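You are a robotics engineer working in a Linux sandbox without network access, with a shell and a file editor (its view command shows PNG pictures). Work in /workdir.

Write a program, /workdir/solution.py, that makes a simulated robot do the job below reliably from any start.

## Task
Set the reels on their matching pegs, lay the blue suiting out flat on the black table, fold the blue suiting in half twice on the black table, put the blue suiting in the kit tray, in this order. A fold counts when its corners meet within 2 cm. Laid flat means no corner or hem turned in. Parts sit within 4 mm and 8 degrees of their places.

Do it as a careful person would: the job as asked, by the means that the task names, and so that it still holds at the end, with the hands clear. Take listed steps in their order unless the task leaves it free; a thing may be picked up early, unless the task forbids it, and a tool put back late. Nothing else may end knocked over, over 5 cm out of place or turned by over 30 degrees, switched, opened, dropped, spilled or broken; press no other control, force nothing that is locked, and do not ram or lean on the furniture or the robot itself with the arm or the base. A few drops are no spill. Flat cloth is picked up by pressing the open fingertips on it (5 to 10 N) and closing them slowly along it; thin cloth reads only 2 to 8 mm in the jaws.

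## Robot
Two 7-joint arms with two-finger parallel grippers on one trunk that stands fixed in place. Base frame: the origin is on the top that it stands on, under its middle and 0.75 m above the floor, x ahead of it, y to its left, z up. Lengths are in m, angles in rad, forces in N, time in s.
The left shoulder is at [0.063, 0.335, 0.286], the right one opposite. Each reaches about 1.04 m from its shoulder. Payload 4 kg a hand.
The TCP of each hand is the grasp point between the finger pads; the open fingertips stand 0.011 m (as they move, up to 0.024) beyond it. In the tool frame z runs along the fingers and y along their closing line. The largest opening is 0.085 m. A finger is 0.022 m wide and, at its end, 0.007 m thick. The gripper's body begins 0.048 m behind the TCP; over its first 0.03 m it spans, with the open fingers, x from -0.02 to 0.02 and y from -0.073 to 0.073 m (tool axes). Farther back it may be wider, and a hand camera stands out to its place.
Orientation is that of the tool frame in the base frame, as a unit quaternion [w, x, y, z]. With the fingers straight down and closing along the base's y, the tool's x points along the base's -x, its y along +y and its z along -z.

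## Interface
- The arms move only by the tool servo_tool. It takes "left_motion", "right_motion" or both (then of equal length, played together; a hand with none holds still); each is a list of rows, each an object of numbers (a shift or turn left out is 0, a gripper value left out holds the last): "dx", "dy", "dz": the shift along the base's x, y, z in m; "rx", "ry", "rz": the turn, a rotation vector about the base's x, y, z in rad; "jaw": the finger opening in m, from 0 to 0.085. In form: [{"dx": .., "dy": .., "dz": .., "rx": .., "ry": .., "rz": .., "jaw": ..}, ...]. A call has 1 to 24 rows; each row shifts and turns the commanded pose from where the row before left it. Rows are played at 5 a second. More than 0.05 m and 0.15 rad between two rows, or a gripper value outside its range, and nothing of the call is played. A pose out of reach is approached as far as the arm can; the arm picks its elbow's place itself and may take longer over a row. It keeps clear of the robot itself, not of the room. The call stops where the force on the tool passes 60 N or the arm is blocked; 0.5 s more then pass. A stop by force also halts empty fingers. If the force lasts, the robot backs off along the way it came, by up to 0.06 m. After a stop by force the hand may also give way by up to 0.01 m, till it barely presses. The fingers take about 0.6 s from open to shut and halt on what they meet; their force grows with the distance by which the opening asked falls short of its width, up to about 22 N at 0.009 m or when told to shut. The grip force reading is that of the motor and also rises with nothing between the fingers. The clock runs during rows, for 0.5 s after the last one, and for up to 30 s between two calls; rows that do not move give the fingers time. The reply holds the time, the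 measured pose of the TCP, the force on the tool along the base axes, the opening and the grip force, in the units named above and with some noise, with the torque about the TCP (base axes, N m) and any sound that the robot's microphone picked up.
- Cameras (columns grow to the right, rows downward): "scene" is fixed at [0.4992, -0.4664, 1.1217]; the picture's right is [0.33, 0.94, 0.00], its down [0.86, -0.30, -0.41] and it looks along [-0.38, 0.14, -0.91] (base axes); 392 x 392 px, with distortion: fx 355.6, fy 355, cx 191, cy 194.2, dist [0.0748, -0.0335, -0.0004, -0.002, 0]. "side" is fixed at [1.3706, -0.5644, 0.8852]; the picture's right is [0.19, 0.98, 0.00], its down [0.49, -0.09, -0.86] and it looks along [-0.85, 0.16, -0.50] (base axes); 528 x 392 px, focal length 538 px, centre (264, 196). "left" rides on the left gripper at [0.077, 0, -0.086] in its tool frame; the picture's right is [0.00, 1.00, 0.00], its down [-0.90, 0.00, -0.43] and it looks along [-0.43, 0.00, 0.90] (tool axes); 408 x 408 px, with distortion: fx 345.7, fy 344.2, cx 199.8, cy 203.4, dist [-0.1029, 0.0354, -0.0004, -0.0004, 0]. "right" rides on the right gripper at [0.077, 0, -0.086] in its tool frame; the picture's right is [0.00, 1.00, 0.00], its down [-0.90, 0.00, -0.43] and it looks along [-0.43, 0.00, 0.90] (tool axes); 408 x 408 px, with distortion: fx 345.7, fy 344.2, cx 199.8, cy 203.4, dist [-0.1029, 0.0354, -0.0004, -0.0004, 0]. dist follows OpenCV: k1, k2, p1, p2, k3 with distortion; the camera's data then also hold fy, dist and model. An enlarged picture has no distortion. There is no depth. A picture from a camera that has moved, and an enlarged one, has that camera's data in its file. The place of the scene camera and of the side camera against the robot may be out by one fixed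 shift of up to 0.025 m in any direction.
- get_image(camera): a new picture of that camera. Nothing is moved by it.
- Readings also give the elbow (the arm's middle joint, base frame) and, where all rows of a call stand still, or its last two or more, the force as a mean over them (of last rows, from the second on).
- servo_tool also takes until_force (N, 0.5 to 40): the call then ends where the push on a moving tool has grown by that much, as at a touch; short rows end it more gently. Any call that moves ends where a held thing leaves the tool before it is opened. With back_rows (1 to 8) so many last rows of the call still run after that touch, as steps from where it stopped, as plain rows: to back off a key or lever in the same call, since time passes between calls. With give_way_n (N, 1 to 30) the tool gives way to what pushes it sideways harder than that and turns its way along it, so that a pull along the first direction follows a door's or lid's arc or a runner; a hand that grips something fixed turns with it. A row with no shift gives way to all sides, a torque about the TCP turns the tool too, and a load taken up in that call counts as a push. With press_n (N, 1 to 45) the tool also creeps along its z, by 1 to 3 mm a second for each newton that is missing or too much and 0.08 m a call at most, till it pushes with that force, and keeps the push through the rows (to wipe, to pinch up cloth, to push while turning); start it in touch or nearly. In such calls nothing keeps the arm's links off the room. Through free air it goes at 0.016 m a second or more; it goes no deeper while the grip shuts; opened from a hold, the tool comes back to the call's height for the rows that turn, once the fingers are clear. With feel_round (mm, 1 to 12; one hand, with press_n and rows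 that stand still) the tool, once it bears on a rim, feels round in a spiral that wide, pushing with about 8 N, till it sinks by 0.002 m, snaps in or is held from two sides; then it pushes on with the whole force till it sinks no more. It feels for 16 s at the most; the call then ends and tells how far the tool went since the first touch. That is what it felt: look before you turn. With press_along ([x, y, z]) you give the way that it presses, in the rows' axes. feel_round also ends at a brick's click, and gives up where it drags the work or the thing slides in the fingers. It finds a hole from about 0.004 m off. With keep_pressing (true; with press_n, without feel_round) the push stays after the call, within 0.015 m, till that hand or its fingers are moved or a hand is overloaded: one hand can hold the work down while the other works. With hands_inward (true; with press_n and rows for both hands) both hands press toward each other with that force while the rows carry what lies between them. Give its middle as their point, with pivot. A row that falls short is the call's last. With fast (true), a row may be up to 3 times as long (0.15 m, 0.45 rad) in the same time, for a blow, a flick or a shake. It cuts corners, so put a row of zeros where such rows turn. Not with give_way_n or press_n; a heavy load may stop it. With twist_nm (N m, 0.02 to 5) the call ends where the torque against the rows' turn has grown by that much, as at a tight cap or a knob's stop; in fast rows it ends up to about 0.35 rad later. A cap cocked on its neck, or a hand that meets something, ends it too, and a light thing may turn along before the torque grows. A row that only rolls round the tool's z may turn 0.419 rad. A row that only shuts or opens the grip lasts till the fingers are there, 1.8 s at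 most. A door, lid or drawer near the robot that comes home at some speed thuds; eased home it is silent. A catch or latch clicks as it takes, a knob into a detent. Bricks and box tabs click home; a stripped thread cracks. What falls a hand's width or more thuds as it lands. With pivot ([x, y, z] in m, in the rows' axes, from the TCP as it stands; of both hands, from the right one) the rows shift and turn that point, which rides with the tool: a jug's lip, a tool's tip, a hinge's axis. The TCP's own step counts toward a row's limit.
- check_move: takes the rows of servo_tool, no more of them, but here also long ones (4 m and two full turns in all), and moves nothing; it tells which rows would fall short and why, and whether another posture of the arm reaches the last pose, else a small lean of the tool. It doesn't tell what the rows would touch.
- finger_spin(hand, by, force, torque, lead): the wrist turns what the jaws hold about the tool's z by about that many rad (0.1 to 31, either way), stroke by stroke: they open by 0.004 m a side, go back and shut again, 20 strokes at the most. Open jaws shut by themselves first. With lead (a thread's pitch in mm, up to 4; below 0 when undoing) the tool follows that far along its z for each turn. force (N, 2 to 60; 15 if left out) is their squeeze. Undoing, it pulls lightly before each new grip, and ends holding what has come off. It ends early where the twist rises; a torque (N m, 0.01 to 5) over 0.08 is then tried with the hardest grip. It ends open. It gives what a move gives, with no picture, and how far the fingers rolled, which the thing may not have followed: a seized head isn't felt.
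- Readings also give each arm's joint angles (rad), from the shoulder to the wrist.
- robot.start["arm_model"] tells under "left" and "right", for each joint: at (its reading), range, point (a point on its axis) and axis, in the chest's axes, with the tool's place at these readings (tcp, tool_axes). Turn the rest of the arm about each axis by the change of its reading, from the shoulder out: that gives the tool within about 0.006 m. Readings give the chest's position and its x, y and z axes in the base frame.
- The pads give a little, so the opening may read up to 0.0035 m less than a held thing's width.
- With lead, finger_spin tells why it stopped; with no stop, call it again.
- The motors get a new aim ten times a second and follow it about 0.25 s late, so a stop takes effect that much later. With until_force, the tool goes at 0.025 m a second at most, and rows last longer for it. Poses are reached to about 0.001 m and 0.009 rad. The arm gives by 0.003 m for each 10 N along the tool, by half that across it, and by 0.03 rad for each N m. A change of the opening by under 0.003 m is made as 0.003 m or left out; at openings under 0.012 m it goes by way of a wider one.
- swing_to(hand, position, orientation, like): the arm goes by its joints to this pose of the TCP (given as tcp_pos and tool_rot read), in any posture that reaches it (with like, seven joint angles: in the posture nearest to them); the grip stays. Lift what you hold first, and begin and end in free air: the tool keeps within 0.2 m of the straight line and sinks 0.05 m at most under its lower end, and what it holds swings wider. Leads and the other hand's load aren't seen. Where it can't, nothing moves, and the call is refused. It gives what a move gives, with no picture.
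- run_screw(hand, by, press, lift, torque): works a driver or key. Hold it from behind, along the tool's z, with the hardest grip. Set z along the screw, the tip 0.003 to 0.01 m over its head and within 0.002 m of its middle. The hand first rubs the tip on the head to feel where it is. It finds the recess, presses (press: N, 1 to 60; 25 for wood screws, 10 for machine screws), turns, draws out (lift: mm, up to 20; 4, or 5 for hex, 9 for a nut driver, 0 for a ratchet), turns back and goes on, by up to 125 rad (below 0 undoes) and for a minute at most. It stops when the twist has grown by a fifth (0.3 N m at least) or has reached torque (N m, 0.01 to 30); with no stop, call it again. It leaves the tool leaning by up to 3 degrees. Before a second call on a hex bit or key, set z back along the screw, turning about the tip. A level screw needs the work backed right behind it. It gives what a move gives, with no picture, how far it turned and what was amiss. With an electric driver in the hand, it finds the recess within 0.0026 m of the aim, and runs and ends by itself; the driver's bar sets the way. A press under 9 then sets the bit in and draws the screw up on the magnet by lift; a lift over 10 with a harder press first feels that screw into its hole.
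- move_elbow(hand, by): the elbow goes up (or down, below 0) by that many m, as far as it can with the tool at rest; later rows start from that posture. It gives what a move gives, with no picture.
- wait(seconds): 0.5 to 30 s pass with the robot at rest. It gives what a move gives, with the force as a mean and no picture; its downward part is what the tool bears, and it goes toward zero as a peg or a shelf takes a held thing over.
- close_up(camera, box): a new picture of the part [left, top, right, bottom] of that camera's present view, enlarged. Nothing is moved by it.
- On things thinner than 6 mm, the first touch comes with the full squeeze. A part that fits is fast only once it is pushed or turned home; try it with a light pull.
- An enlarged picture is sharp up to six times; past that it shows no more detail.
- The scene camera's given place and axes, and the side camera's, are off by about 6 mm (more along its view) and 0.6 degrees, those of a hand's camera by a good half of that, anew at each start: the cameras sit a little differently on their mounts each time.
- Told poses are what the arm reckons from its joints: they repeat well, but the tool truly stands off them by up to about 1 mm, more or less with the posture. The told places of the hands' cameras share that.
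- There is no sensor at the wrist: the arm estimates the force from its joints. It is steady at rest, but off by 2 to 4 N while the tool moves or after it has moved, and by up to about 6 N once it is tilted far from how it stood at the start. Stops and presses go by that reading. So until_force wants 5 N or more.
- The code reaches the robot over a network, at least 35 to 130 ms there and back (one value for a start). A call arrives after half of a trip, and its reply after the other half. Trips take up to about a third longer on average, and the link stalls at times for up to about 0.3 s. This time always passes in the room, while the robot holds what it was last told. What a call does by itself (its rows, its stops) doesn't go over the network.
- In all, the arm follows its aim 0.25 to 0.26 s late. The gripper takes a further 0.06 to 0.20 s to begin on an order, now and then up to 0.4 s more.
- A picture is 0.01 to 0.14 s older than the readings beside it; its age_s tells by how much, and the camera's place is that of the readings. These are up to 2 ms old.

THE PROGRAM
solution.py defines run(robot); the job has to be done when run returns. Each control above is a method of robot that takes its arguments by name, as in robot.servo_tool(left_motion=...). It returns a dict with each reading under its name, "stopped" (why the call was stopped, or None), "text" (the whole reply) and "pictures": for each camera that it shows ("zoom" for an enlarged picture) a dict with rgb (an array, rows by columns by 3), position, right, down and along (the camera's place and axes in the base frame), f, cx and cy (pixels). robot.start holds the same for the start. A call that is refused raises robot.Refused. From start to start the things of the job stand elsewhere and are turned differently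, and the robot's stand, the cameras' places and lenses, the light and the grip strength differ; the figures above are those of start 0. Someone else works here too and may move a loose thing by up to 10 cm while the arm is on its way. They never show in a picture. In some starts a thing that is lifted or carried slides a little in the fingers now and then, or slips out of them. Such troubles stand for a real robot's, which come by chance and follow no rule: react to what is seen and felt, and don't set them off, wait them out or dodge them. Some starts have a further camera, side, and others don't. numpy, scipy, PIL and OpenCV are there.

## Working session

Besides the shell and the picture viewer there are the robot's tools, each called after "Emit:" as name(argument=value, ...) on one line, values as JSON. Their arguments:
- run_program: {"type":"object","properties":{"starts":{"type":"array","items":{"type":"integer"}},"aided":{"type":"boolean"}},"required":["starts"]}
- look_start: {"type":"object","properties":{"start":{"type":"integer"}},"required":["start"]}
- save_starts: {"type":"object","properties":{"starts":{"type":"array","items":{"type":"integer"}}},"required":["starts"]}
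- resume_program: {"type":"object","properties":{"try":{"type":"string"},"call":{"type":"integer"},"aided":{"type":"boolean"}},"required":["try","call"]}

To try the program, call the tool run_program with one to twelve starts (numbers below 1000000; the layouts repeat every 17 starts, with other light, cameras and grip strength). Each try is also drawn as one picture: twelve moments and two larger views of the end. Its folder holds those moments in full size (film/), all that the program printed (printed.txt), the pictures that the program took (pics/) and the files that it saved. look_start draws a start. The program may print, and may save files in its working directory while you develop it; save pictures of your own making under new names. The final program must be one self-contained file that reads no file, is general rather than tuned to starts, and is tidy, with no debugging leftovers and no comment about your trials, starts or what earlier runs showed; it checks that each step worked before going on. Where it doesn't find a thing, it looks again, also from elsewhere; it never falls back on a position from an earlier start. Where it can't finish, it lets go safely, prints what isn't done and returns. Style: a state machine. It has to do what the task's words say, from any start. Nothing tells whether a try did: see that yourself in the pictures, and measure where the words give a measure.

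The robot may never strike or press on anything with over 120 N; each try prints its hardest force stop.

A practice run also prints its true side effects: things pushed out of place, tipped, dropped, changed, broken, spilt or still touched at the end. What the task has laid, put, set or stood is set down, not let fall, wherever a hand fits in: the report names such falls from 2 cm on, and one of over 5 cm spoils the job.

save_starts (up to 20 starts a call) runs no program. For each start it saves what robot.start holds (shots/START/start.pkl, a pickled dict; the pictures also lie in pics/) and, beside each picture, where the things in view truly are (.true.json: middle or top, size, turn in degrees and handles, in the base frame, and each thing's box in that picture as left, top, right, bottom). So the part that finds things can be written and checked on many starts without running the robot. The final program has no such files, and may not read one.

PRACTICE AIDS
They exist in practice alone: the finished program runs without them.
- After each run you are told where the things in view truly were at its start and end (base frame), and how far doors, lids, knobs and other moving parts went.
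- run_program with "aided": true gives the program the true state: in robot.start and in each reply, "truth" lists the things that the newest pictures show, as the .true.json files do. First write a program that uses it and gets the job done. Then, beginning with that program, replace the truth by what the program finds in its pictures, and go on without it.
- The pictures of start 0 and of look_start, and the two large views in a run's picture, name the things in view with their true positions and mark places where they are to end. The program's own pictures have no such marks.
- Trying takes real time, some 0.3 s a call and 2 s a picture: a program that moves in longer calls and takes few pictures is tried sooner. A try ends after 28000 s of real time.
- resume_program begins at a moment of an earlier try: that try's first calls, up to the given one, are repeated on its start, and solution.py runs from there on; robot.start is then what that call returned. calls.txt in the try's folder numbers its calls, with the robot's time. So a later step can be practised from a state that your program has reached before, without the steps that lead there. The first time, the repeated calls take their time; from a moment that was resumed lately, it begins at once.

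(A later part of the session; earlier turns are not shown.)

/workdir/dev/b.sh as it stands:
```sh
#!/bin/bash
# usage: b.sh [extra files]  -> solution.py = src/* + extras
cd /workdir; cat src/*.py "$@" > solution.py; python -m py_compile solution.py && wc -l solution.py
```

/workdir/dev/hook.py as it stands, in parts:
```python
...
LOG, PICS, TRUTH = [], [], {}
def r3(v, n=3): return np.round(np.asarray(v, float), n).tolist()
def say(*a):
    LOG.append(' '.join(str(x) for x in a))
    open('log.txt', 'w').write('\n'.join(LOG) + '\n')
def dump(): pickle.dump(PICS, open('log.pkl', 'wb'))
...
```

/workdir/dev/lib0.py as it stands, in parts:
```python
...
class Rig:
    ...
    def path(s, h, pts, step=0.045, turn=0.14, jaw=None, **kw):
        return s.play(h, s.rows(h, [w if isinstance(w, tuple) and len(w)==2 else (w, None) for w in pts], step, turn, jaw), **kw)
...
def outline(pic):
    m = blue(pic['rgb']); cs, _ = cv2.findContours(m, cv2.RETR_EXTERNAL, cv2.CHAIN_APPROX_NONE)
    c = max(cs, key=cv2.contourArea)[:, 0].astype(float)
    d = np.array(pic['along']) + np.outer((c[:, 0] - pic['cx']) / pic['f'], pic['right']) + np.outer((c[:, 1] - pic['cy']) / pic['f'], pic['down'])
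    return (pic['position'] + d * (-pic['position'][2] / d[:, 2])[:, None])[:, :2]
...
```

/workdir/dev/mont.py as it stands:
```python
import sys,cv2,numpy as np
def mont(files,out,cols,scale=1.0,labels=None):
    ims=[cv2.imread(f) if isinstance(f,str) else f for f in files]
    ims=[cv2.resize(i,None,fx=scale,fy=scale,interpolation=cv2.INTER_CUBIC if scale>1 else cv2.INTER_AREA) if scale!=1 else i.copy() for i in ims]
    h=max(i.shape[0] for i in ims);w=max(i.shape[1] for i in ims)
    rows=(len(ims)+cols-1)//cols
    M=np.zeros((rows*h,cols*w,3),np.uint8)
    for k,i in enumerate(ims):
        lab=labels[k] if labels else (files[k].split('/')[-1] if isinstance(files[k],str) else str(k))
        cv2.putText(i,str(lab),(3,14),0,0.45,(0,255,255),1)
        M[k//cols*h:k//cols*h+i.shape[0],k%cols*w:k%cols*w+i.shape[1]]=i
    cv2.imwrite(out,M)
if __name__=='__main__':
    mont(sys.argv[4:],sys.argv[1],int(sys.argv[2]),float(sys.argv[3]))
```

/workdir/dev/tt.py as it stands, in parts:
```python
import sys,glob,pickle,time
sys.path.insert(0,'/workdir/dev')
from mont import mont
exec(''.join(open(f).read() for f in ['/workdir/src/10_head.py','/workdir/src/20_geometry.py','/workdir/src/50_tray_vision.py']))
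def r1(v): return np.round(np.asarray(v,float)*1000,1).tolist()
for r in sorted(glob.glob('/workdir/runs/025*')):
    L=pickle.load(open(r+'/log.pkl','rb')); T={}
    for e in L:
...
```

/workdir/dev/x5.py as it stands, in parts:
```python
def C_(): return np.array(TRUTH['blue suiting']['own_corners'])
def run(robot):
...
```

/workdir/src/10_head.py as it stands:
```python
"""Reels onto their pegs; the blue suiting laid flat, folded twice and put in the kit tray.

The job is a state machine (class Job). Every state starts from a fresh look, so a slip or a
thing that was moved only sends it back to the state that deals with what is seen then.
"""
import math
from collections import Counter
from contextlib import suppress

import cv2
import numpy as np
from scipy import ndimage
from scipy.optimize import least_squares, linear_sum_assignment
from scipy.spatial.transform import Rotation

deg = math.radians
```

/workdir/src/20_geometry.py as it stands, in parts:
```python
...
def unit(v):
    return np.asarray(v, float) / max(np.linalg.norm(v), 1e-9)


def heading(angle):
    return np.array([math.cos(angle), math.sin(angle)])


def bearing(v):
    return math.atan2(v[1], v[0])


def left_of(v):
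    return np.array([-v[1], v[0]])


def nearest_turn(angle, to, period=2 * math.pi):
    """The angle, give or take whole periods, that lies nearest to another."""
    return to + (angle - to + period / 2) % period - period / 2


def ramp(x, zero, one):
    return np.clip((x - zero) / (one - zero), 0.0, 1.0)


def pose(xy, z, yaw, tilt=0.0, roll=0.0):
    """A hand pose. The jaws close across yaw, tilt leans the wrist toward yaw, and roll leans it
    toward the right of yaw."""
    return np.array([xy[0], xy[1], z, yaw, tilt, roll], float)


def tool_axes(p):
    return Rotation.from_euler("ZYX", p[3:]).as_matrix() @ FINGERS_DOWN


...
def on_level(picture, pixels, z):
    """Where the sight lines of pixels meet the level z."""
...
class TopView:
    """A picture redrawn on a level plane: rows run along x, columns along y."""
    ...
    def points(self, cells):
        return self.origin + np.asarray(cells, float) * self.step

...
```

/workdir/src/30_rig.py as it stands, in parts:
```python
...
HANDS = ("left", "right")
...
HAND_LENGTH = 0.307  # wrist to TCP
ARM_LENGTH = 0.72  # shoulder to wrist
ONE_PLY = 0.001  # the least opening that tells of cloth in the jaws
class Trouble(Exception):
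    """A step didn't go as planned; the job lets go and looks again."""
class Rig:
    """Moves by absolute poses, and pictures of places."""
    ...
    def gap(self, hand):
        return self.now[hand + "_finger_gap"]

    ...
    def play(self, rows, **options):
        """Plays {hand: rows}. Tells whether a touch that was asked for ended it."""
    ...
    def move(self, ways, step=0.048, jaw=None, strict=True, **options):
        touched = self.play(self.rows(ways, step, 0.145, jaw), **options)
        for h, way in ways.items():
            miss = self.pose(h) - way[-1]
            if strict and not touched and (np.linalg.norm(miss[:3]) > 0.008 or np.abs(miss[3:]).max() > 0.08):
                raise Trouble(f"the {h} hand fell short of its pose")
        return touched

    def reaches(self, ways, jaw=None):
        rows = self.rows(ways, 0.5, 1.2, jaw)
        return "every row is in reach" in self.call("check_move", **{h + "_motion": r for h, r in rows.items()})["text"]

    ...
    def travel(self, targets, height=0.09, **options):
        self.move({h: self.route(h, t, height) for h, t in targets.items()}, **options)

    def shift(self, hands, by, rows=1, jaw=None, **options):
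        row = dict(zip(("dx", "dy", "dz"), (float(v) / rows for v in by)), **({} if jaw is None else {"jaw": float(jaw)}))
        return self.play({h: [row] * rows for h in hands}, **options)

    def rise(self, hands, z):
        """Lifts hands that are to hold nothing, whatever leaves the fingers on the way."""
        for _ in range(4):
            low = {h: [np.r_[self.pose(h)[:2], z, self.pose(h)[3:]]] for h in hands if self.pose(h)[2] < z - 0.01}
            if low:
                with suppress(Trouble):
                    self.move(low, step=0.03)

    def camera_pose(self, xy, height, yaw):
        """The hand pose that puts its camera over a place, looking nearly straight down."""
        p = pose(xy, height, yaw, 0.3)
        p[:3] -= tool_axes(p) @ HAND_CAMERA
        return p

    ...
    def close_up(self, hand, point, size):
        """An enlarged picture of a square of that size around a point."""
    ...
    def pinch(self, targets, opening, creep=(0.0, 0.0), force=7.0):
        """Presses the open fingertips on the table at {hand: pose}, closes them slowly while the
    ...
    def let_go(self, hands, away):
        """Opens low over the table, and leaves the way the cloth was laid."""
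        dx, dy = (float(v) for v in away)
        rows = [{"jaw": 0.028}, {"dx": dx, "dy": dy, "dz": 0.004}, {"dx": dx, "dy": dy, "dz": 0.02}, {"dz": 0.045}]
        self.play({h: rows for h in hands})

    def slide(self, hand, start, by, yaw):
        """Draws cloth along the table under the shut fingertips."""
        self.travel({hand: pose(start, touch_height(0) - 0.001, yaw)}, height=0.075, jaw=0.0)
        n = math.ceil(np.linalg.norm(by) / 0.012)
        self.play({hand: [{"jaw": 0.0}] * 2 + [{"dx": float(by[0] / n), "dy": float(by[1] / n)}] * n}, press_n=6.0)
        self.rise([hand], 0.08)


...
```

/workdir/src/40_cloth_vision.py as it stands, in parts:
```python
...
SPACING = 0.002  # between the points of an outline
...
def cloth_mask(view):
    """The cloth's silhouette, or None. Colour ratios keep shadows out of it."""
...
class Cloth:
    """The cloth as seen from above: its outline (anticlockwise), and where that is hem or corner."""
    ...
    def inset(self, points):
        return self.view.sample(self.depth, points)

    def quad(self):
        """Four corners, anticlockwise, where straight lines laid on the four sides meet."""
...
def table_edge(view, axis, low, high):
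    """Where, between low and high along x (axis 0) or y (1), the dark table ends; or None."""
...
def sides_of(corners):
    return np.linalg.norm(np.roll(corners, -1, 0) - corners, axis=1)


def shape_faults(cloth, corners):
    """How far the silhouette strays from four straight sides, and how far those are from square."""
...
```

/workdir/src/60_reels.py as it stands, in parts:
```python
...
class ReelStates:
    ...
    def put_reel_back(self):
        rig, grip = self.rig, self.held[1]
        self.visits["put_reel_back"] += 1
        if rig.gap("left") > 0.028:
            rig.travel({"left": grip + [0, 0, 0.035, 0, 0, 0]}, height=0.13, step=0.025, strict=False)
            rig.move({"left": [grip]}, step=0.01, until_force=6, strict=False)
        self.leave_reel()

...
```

```bash
cd /workdir && cat dev/e14.py; ls runs/017_start1; cat runs/017_start1/log.txt; python dev/tv.py 8 0.55 017
```

```text
def run(robot):
    g = Rig(robot)
    import random
    v = int(round(robot.start['right_tcp_pos'][0] * 1e4)) % 4
    say('variant', v)
    pic = look(g, [0.06, -0.76], 0.46, 'start', via=False)
    k = 3
    S = np.array([0.08, -0.86]); E = np.array([0.31, -0.46]); aE = ang(E - S)
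    for it in range(3):
        C = corners(g)[:, :2]
        tip, (d1, d2) = corner_dirs(pic, C[k]); b = unit(d1 + d2)
        if np.linalg.norm(tip - C[k]) > 0.02: say('corner hidden'); break
        if v == 0: P = tip + b * 0.032; closing = ang(b) + math.pi / 2
        elif v in (1, 3): P = tip + b * 0.036; closing = ang(b)
        else:
            n = np.array([-d1[1], d1[0]]); n = n if n @ d2 > 0 else -n
            P = tip + d1 * 0.06 + n * 0.027; closing = ang(n); b = n
        turn = wrap(aE - ang(-b))
        yaw = closing - math.pi / 2
        yaw = min((yaw + j * math.pi for j in range(-3, 4)), key=lambda y: abs(y + turn / 2 - 1.2))
        for t in range(2):
            if pinch3(g, 'right', P, yaw) > 0.001: break
        H = 0.42 if v != 3 else 0.2
        m = np.array(g.cloth()['centre'][:2])
        g.path('right', [[*(P + (m - P) * 0.5), H * 0.6]], step=0.04)
        g.path('right', turn_to(g, 'right', [*S, H + 0.02], yaw, yaw + turn), step=0.04)
        g.path('right', [[*(S + (E - S) * 0.9), 0.05], [*E, 0.033]], step=0.03)
        g.play('right', [{'jaw': 0.04}, {'dz': 0.03}, {'dz': 0.03}])
        pic = look(g, [0.2, -0.64], 0.48, 'laid')
        k = (k + 2) % 4
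    g.dump()
calls.txt
film
film.png
log.pkl
log.txt
pics
printed.txt
solution.py
variant 1
look start ([[-0.07, -0.821, 0.0], [-0.02, -0.708, 0.0], [-0.008, -0.748, 0.003], [0.1, -0.916, 0.0]], 0.28, 0.052) t 2.5
pinch right [0.08, -0.877] z 0.023 6.4 0.0254 gap 0.0048 0.002 dt 5.1
look laid ([[0.297, -0.606, 0.001], [0.234, -0.723, 0.001], [0.193, -0.615, 0.001], [0.282, -0.494, 0.0]], 0.39, 0.03) t 27.1
pinch right [0.247, -0.684] z 0.0236 6.5 0.026 gap 0.0036 0.0024 dt 5.2
look laid ([[0.177, -0.558, 0.0], [0.314, -0.469, 0.002], [0.307, -0.598, 0.001], [0.152, -0.657, 0.0]], 0.42, 0.031) t 53.3
pinch right [0.186, -0.64] z 0.023 6.8 0.0252 gap 0.002 0.002 dt 4.7
look laid ([[0.292, -0.575, 0.0], [0.222, -0.685, 0.002], [0.126, -0.575, 0.017], [0.298, -0.483, 0.003]], 0.44, 0.033) t 77.7
```

View /workdir/view/a.png

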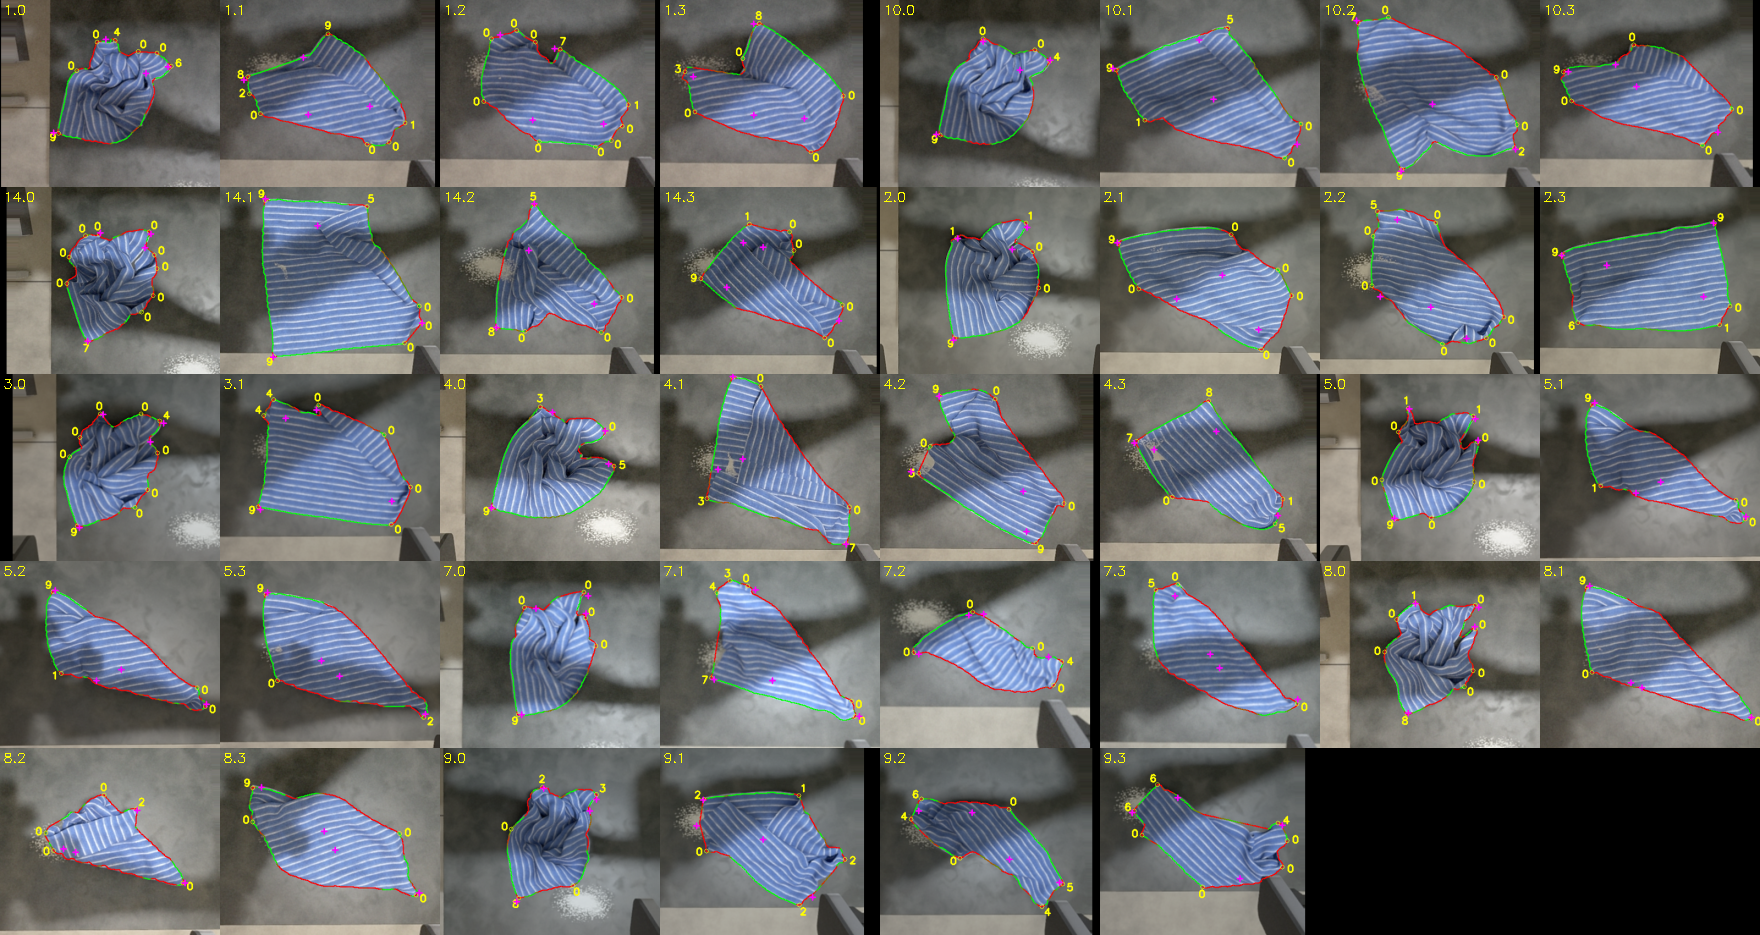

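```bash
cd /workdir && cat > src/70_flat.py <<'E'


# ---------------------------------------------------------------- laying the cloth flat

SIDE = 0.288  # of the square cloth
PINCH = 0.04  # the opening with which cloth is pinched up
LOOK_HEIGHT = 0.52
LOOKOUTS = [(0.18, -0.70), (0.05, -0.82), (0.24, -0.5), (0.24, -0.1), (0.24, 0.12), (-0.15, -0.7)]
LEFT_TILT = deg(45)  # the left hand leans this far to reach across
LEFT_WAIT = pose((0.42, -0.27), 0.2, deg(85), deg(40))
LEFT_LINE = -0.485  # the y along which the left hand lays the cloth


class Table:
    """The front edge and the right end of the table, as far as they have been seen."""

    def __init__(self):
        self.fronts, self.ends = [], []

    def note(self, view):
        for found, edge in ((self.fronts, table_edge(view, 0, 0.3, 0.46)), (self.ends, table_edge(view, 1, -1.1, -0.82))):
            found += [] if edge is None else [edge]

    @property
    def front(self):
        if not self.fronts:
            raise Trouble("the table's edge doesn't show")
        return np.median(self.fronts) - 0.006

    def margin(self, points):
        """How far inside the edges points lie."""
        end = np.median(self.ends) + 0.006 if self.ends else -np.inf
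        return np.minimum(self.front - points[..., 0], points[..., 1] - end)


def pinch_spot(cloth, table, tip, yaw):
    """The place nearest to a tip at which both open fingertips stand on the cloth, or None."""
    ticks = np.arange(-0.07, 0.071, 0.002)
    spots = tip + np.stack(np.meshgrid(ticks, ticks), -1).reshape(-1, 2)
    feet = spots + np.array([[(PINCH / 2 + 0.003) * a * left_of(heading(yaw)) + 0.013 * b * heading(yaw)] for a in (-1, 1) for b in (-1, 1)])
    off_cloth = np.maximum(0.005 - cloth.inset(feet), 0).mean(0)
    cost = np.linalg.norm(spots - tip, axis=1) + 6 * off_cloth + (table.margin(feet).min(0) < 0.006)
    return spots[cost.argmin()] if cost.min() < 0.075 else None


class Pair:
    """Two tips of the outline by which the hands could spread the cloth, and how much they promise."""

    def __init__(self, cloth, table, i, j):
        self.tips = cloth.outline[[i, j]]
        self.span = np.linalg.norm(self.tips[0] - self.tips[1])
        self.yaw = bearing(self.tips[0] - self.tips[1])
        arc = min(cloth.arc(i, j), cloth.arc(j, i), key=len)
        line = cloth.outline[arc]
        free = table.margin(line) > 0.004
        self.hem = (cloth.hem[arc] * free).mean()
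        self.corners = cloth.corner[[i, j]] * (table.margin(self.tips) > 0.004)
        bulge = np.abs((line - self.tips[0]) @ left_of(heading(self.yaw))).max()
        hem_length = min(self.hem * len(arc) * SPACING, SIDE) * ramp(bulge, 0.09, 0.03)
        self.score = hem_length + 0.05 * self.corners.sum() + 0.5 * min(self.span, SIDE) - 0.5 * bulge - 4 * max(self.span - SIDE - 0.02, 0)
        self.whole = self.corners.min() > 0.5 and self.hem > 0.75 and abs(self.span - SIDE) < 0.03


class FlatStates:
    """Both hands spread the cloth, again and again by the best pair of tips, till it lies flat."""

    def see_cloth(self, size=0.52):
        rig = self.rig
        if np.linalg.norm((rig.pose("left") - LEFT_WAIT)[:3]) > 0.01:
            rig.travel({"left": LEFT_WAIT}, height=0.15, jaw=PINCH, strict=False)
        for spot in [self.cloth_at] + LOOKOUTS:
            for _ in range(3):
                eye = np.array([min(spot[0], 0.25), spot[1]])
                rig.travel({"right": rig.camera_pose(eye, LOOK_HEIGHT, 0.0 if spot[1] < -0.4 else deg(100))}, height=0.2, jaw=0.085, strict=False)
                view = TopView(rig.close_up("right", [*spot, 0.0], size), spot, size + 0.06)
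                self.table.note(view)
                mask = cloth_mask(view)
                if mask is None:
                    break
                cloth = Cloth(view, mask)
                self.cloth_at = spot = cloth.centre
                if not cloth.cut_off:
                    return cloth
                size = 0.56
        raise Trouble("the suiting doesn't show")

    def left_yaws(self, spot, wanted):
        """Yaws, the best first, at which the left hand gets to a spot past the right arm's base."""
        rig, yaws = self.rig, []
        for yaw in np.radians(np.arange(50, 131, 5)):
            wrist = np.r_[spot, 0.03] - HAND_LENGTH * tool_axes(pose(spot, 0, yaw, LEFT_TILT))[:, 2]
            if np.linalg.norm(wrist - rig.shoulder["left"]) < ARM_LENGTH and (rig.base["right"] - spot) @ left_of(heading(yaw)) > 0.105:
                yaws.append(yaw)
        return sorted(yaws, key=lambda yaw: abs(yaw - wanted))

    def holds_for(self, cloth, pair):
        """{hand: pose} for pinching a pair of tips, or None if the hands don't get there."""
        right = pinch_spot(cloth, self.table, pair.tips[1], pair.yaw)
        near = pinch_spot(cloth, self.table, pair.tips[0], deg(90))
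        if right is None or near is None or np.linalg.norm(right - self.rig.base["right"]) < 0.24:
            return None
        for yaw in self.left_yaws(near, pair.yaw)[:5:2]:
            left = pinch_spot(cloth, self.table, pair.tips[0], yaw)
            if left is not None and np.linalg.norm(left - right) > 0.11:
                holds = {"left": pose(left, 0.025, yaw, LEFT_TILT), "right": pose(right, 0.025, pair.yaw)}
                if self.rig.reaches({h: [p + [0, 0, 0.1, 0, 0, 0], p] for h, p in holds.items()}, PINCH):
                    return holds
        return None

    def judge_spread(self):
        """Looks at the cloth and chooses what brings it nearer to lying flat."""
        self.fallback = self.judge_spread
        self.cloth = cloth = self.see_cloth()
        by_hem, self.by_hem = self.by_hem, False
        note('cloth', cloth=cloth)
        corners = cloth.quad()
        sides, faults = sides_of(corners), shape_faults(cloth, corners)
        say('  quad', r3(sides), r3(faults), 'area', r3(cloth.area / SIDE ** 2, 2), 'front', r3(self.table.fronts[-1:]), 'end', r3(self.table.ends[-1:]))
        straight = faults[0] < 0.008 and faults[1] < 0.008
        hangs_over = self.table.margin(cloth.outline).min() < 0.0
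        if straight and not hangs_over and abs(sides - SIDE).max() < 0.012 and faults[2] < 0.012:
            return self.flat_done
        if by_hem and hangs_over and straight and np.sort(sides)[2] > SIDE - 0.012:
            return self.draw_back
        pairs = [Pair(cloth, self.table, i, j) for i in cloth.tips for j in cloth.tips if i != j]
        pairs = sorted((p for p in pairs if p.span > 0.14 and deg(15) < p.yaw < deg(165)), key=lambda p: -p.score)
        for pair in pairs[:12] if cloth.area > 0.38 * SIDE ** 2 or self.visits["pull_open"] else []:
            self.pair, self.holds = pair, self.holds_for(cloth, pair)
            if self.holds and pair.score > 0.03:
                say('  pair', r3(pair.tips), 'score', r3(pair.score), 'hem', r3(pair.hem, 2), r3(pair.corners, 1), pair.whole, 'best', r3(pairs[0].score))
                note('holds', holds=self.holds)
                return self.spread
        return self.pull_open

    def pull_open(self):
        """The right hand lifts the best corner and draws it to where the left hand can join in."""
        rig, cloth = self.rig, self.cloth
        tip = cloth.outline[max(cloth.tips, key=lambda i: cloth.corner[i] + 3 * np.linalg.norm(cloth.outline[i] - cloth.centre))]
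        near = cloth.outline[np.linalg.norm(cloth.outline - tip, axis=1) < 0.05]
        start, end = np.array([0.08, -0.84]), np.array([self.table.front - 0.055, LEFT_LINE + 0.025])
        outward = bearing(tip - near.mean(0))
        turn = nearest_turn(bearing(end - start) - outward, 0.0)
        yaw = nearest_turn(outward + math.pi / 2, deg(80) - turn / 2, math.pi)
        spot = pinch_spot(cloth, self.table, tip, yaw)
        if spot is None:
            spot = cloth.view.points(np.unravel_index(cloth.depth.argmax(), cloth.depth.shape))
        note('holds', holds={'right': pose(spot, 0, yaw)})
        say('  pull', rig.pinch({"right": pose(spot, 0.025, yaw)}, PINCH))
        rig.move({"right": [pose((spot + cloth.centre) / 2, 0.12, yaw), pose(start, 0.22, yaw + turn)]}, step=0.04)
        rig.move({"right": [pose(start + 0.9 * (end - start), 0.05, yaw + turn), pose(end, 0.033, yaw + turn)]}, step=0.03)
        rig.let_go(["right"], 0.012 * unit(end - start))
        self.cloth_at = end + 0.4 * (start - end)
        return self.judge_spread

    def spread(self):
        """Lifts the cloth by two tips, draws it taut and lays it toward the table's front edge.

        Held corners would curl under on the table, so they are let go just beyond the edge."""
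        rig = self.rig
        gaps = rig.pinch(self.holds, PINCH)
        span = np.linalg.norm(self.holds["left"][:2] - self.holds["right"][:2])

        def way(*stations):
            return {"left": [pose((x, LEFT_LINE), z, np.interp(x, [0.14, 0.3], [deg(65), deg(90)]), LEFT_TILT) for x, z in stations],
                    "right": [pose((x, LEFT_LINE - span), z, deg(90)) for x, z in stations]}

        over = np.clip(np.mean([p[0] for p in self.holds.values()]), 0.18, 0.28)
        span = min(span, SIDE) - 0.01
        rig.move(way((over, 0.2), (0.14, 0.33)), step=0.035)
        rig.shift(["right"], [0, span - 0.37, 0], rows=12, until_force=6)
        taut = rig.pose("left")[1] - rig.pose("right")[1]
        say('  spread', r3(gaps, 4), 'span', r3(span), 'taut', r3(taut), 't', rig.now['time'])
        span = taut - 0.01
        front = self.table.front + (0.035 if taut < SIDE + 0.015 else -0.045)
        rig.move(way((0.14, 0.33), (0.18, 0.275), (front - 0.125, 0.185), (front - 0.02, 0.07), (front, 0.035)), step=0.025)
        rig.let_go(HANDS, (0.006, 0.0))
        self.by_hem = self.pair.whole
        self.cloth_at = np.array([0.24, LEFT_LINE - SIDE / 2 + 0.02])
        return self.judge_spread

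    def draw_back(self):
        """Draws the cloth back from the edge by the middle of its rear hem."""
        corners = self.cloth.quad()
        rear = corners[np.argsort(corners[:, 0])[:2]]
        start = rear.mean(0) + [0.02, 0]
        goal = np.array([self.table.front - 0.015 - SIDE + 0.02 - np.ptp(rear[:, 0]) / 2, LEFT_LINE - SIDE / 2 + 0.02])
        self.rig.slide("right", start, goal - start, deg(90))
        self.cloth_at = goal + [SIDE / 2 - 0.02, 0]
        return self.judge_spread
E
cat > src/90_job.py <<'E'


# ---------------------------------------------------------------- the job


class Job(ReelStates, FlatStates):
    """Each state is a method that does one step, checks it and returns the next state."""

    def __init__(self, robot):
        self.rig, self.visits = Rig(robot), Counter()
        self.to_do = ["set the reels on their pegs", "lay the suiting flat", "fold it twice", "put it in the tray"]
        self.fallback = self.locate_tray  # where to go on from after trouble
        self.tray = self.discs = self.held = None
        self.reels = {}
        self.table, self.cloth_at = Table(), LOOKOUTS[0]
        self.cloth = self.pair = self.holds = None
        self.by_hem = False

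    def run(self):
        state = self.fallback
        while state is not None:
            self.visits[state.__name__] += 1
            if self.visits[state.__name__] > 12:
                break
            try:
                state = state()
            except Trouble as trouble:
                print(f"{state.__name__}: {trouble}")
                state = self.recover
        print("not done: " + "; ".join(self.to_do) if self.to_do else "done")

    def recover(self):
        rig = self.rig
        if self.held:
            self.put_reel_back()
        holding = [h for h in HANDS if ONE_PLY < rig.gap(h) < 0.012]
        if holding:
            rig.move({h: [np.r_[rig.pose(h)[:2], 0.04, rig.pose(h)[3:]]] for h in holding}, step=0.03, strict=False)
        rig.play({h: [{"jaw": PINCH}] for h in HANDS})
        rig.rise(HANDS, 0.1)
        return self.fallback

    def reels_done(self):
        return self.judge_spread

    def flat_done(self):
        return None


def run(robot):
    Job(robot).run()
E
cat >> dev/hook.py <<'E'
def note(kind, **kw):
    if kind == 'cloth':
        c = kw['cloth']; t = TRUTH.get('blue suiting', {})
        say('look %d' % (len(PICS) - 1), 'open', t.get('lies_open'), 'top', t.get('top_z'), np.round(np.array(t.get('own_corners', [])) * 1000).astype(int).tolist())
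        PICS[-1]['cloth'] = dict(outline=c.outline, hem=c.hem, corner=c.corner, tips=c.tips, centre=c.centre)
    else:
        PICS[-1].update(kw)
E
cat > dev/x6.py <<'E'
_print = print
def print(*a): say(*a)
def run(robot):
    job = Job(robot); job.fallback = job.judge_spread
    try: job.run()
    finally:
        say(dict(job.visits), job.rig.now['time'])
        dump()
E
cat > dev/tc.py <<'E'
# usage: tc.py cols scale runprefix [starts] : cloth looks of a run with holds, one row per start
import sys,glob,pickle,os
sys.path.insert(0,'/workdir/dev')
from mont import mont
exec(''.join(open(f).read() for f in ['/workdir/src/10_head.py','/workdir/src/20_geometry.py']))
def draw(e,centre=None,size=0.5,step=0.002):
    c=e.get('cloth')
    v=TopView(e['pic'],(c['centre'] if c else [0.2,-0.6]) if centre is None else centre,size,0.002,step)
    im=np.ascontiguousarray((255*(np.clip(v.rgb,0,255)/255)**0.7).astype(np.uint8)[...,::-1])
    px=lambda p:tuple(int(round(a)) for a in ((np.array(p[:2])-v.origin)/v.step)[::-1])
    if c:
        for p,h in zip(c['outline'],c['hem']): cv2.circle(im,px(p),0,(0,int(255*h),int(255*(1-h))),-1)
        for i in c['tips']: cv2.putText(im,'%d'%(9.99*c['corner'][i]),px(c['outline'][i]+0.014*unit(c['outline'][i]-c['centre'])+[0.007,-0.007]),0,0.4,(0,255,255),1)
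    for t in e['truth'] or []:
        if t.get('name')=='blue suiting':
            for p in t['own_corners']: cv2.drawMarker(im,px(p),(255,0,255),cv2.MARKER_CROSS,7,1)
    for h,p in (e.get('holds') or {}).items():
        d=left_of(heading(p[3]))*0.02; cv2.line(im,px(p[:2]-d),px(p[:2]+d),(0,160,255) if h=='left' else (255,255,255),2)
    return im
if __name__=='__main__':
    cols=int(sys.argv[1]); ims=[];lab=[]
    pre=sys.argv[3] if sys.argv[3]!='L' else sorted(os.listdir('/workdir/runs'))[-1][:3]
    for r in sorted(glob.glob('/workdir/runs/'+pre+'*'),key=lambda r:int(r.split('start')[-1])):
        s=r.split('start')[-1]
        if len(sys.argv)>4 and s not in sys.argv[4].split(','): continue
        if not os.path.exists(r+'/log.pkl'): continue
        for k,e in enumerate(pickle.load(open(r+'/log.pkl','rb'))):
            if 'cloth' in e: ims.append(draw(e)); lab.append('%s.%d'%(s,k))
        while len(ims)%cols and not os.environ.get('PACK'): ims.append(np.zeros((8,8,3),np.uint8)); lab.append('')
    mont(ims,'/workdir/view/a.png',cols,float(sys.argv[2]),lab)
E
cat dev/mont.py; dev/b.sh dev/hook.py dev/x6.py
```

```text
import sys,cv2,numpy as np
def mont(files,out,cols,scale=1.0,labels=None):
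    ims=[cv2.imread(f) if isinstance(f,str) else f for f in files]
    ims=[cv2.resize(i,None,fx=scale,fy=scale,interpolation=cv2.INTER_CUBIC if scale>1 else cv2.INTER_AREA) if scale!=1 else i.copy() for i in ims]
    h=max(i.shape[0] for i in ims);w=max(i.shape[1] for i in ims)
    rows=(len(ims)+cols-1)//cols
    M=np.zeros((rows*h,cols*w,3),np.uint8)
    for k,i in enumerate(ims):
        lab=labels[k] if labels else (files[k].split('/')[-1] if isinstance(files[k],str) else str(k))
        cv2.putText(i,str(lab),(3,14),0,0.45,(0,255,255),1)
        M[k//cols*h:k//cols*h+i.shape[0],k%cols*w:k%cols*w+i.shape[1]]=i
    cv2.imwrite(out,M)
if __name__=='__main__':
    mont(sys.argv[4:],sys.argv[1],int(sys.argv[2]),float(sys.argv[3]))
1088 solution.py
```

```bash
cd /workdir && cat > dev/t1.py <<'E'
import sys,glob,pickle,time
exec(''.join(open(f).read() for f in sorted(glob.glob('/workdir/src/*.py'))))
for r in sorted(glob.glob('/workdir/runs/017*')):
    for k,e in enumerate(pickle.load(open(r+'/log.pkl','rb'))):
        if e['cam']!='right' or k>1: continue
        pic=e['pic'];H,W=pic['rgb'].shape[:2]; c=on_level(pic,[[W/2,H/2]],0)[0]
        t0=time.time(); v=TopView(pic,c,0.56); T=Table(); T.note(v); print(r[-8:],k,np.round(T.fronts,3),np.round(T.ends,3),end=' '); T.fronts=[0.378]
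        cl=Cloth(v,cloth_mask(v)); q=cl.quad(); f=shape_faults(cl,q)
        pairs=[Pair(cl,T,i,j) for i in cl.tips for j in cl.tips if i!=j]
        pairs=sorted((p for p in pairs if p.span>0.14 and deg(15)<p.yaw<deg(165)),key=lambda p:-p.score)
        for p in pairs[:2]: print(np.round(p.tips,2).tolist(),round(p.score,2),np.round(pinch_spot(cl,T,p.tips[1],p.yaw),3) if pinch_spot(cl,T,p.tips[1],p.yaw) is not None else None,end=' | ')
        print(round(time.time()-t0,1))
E
python dev/t1.py
```

```text
7_start1 0 [] [-0.923] [[-0.07, -0.8], [0.1, -0.91]] 0.28 [ 0.083 -0.875] | [[-0.07, -0.84], [0.1, -0.91]] 0.25 [ 0.087 -0.877] | 0.2
7_start1 1 [0.379] [] [[0.15, -0.57], [0.23, -0.72]] 0.32 [ 0.249 -0.69 ] | [[0.31, -0.43], [0.15, -0.57]] 0.29 [ 0.182 -0.569] | 0.2
_start10 0 [] [-0.924] [[-0.07, -0.77], [0.11, -0.85]] 0.28 [ 0.091 -0.82 ] | [[-0.03, -0.65], [0.11, -0.85]] 0.2 [ 0.085 -0.816] | 0.2
_start10 1 [0.378] [] [[0.11, -0.57], [0.19, -0.77]] 0.35 [ 0.208 -0.747] | [[0.29, -0.44], [0.11, -0.57]] 0.3 [ 0.143 -0.588] | 0.2
_start14 0 [] [-0.93] [[0.03, -0.74], [0.17, -0.86]] 0.16 [ 0.129 -0.852] | [[-0.03, -0.75], [0.17, -0.86]] 0.15 [ 0.127 -0.85 ] | 0.2
_start14 1 [0.38] [] [[0.11, -0.54], [0.1, -0.72]] 0.32 [ 0.128 -0.708] | [[0.33, -0.44], [0.11, -0.54]] 0.28 [ 0.136 -0.565] | 0.2
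7_start2 0 [] [-0.93] [[0.05, -0.68], [0.21, -0.83]] 0.18 [ 0.182 -0.806] | [[0.0, -0.7], [0.21, -0.83]] 0.13 [ 0.182 -0.804] | 0.2
7_start2 1 [0.376] [] [[0.16, -0.54], [0.18, -0.75]] 0.33 [ 0.195 -0.719] | [[0.22, -0.46], [0.18, -0.75]] 0.27 [ 0.193 -0.715] | 0.3
7_start3 0 [] [-0.934] [[0.02, -0.74], [0.21, -0.89]] 0.21 [ 0.175 -0.88 ] | [[0.07, -0.75], [0.21, -0.89]] 0.17 [ 0.175 -0.882] | 0.2
7_start3 1 [0.375] [] [[0.35, -0.48], [0.32, -0.72]] 0.41 [ 0.299 -0.695] | [[0.29, -0.44], [0.32, -0.72]] 0.26 [ 0.295 -0.689] | 0.2
7_start4 0 [] [-0.929] [[0.0, -0.79], [0.18, -0.88]] 0.34 [ 0.17  -0.848] | [[0.11, -0.66], [0.18, -0.88]] 0.3 [ 0.162 -0.848] | 0.2
7_start4 1 [0.378] [] [[0.37, -0.44], [0.29, -0.7]] 0.33 [ 0.265 -0.675] | [[0.08, -0.6], [0.29, -0.7]] 0.24 [ 0.269 -0.667] | 0.2
7_start5 0 [] [-0.934] [[0.12, -0.73], [0.19, -0.87]] 0.24 [ 0.156 -0.862] | [[0.04, -0.72], [0.19, -0.87]] 0.2 [ 0.154 -0.856] | 0.2
7_start5 1 [0.383] [] [[0.28, -0.46], [0.1, -0.73]] 0.22 [ 0.141 -0.709] | [[0.31, -0.45], [0.25, -0.71]] 0.16 [ 0.229 -0.69 ] | 0.2
7_start7 0 [] [-0.936] [[0.01, -0.69], [0.14, -0.84]] 0.23 [ 0.107 -0.813] | [[-0.04, -0.71], [0.14, -0.84]] 0.18 [ 0.107 -0.811] | 0.2
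7_start7 1 [0.378] [] [[0.32, -0.45], [0.25, -0.71]] 0.43 [ 0.233 -0.687] | [[0.3, -0.45], [0.25, -0.71]] 0.39 [ 0.233 -0.687] | 0.2
7_start8 0 [] [-0.935] [[-0.05, -0.71], [0.15, -0.83]] 0.17 [ 0.11  -0.816] | [[0.07, -0.71], [0.15, -0.83]] 0.16 [ 0.112 -0.82 ] | 0.2
7_start8 1 [0.381] [] [[0.33, -0.43], [0.24, -0.72]] 0.18 [ 0.22  -0.692] | [[0.33, -0.43], [0.09, -0.73]] -0.05 [ 0.118 -0.707] | 0.2
7_start9 0 [] [-0.926] [[0.02, -0.65], [0.2, -0.79]] 0.18 [ 0.168 -0.771] | [[0.07, -0.66], [0.2, -0.79]] 0.16 [ 0.17  -0.771] | 0.2
7_start9 1 [0.372] [] [[0.17, -0.5], [0.18, -0.67]] 0.27 [ 0.199 -0.654] | [[0.37, -0.5], [0.27, -0.67]] 0.26 [ 0.24  -0.642] | 0.2
```

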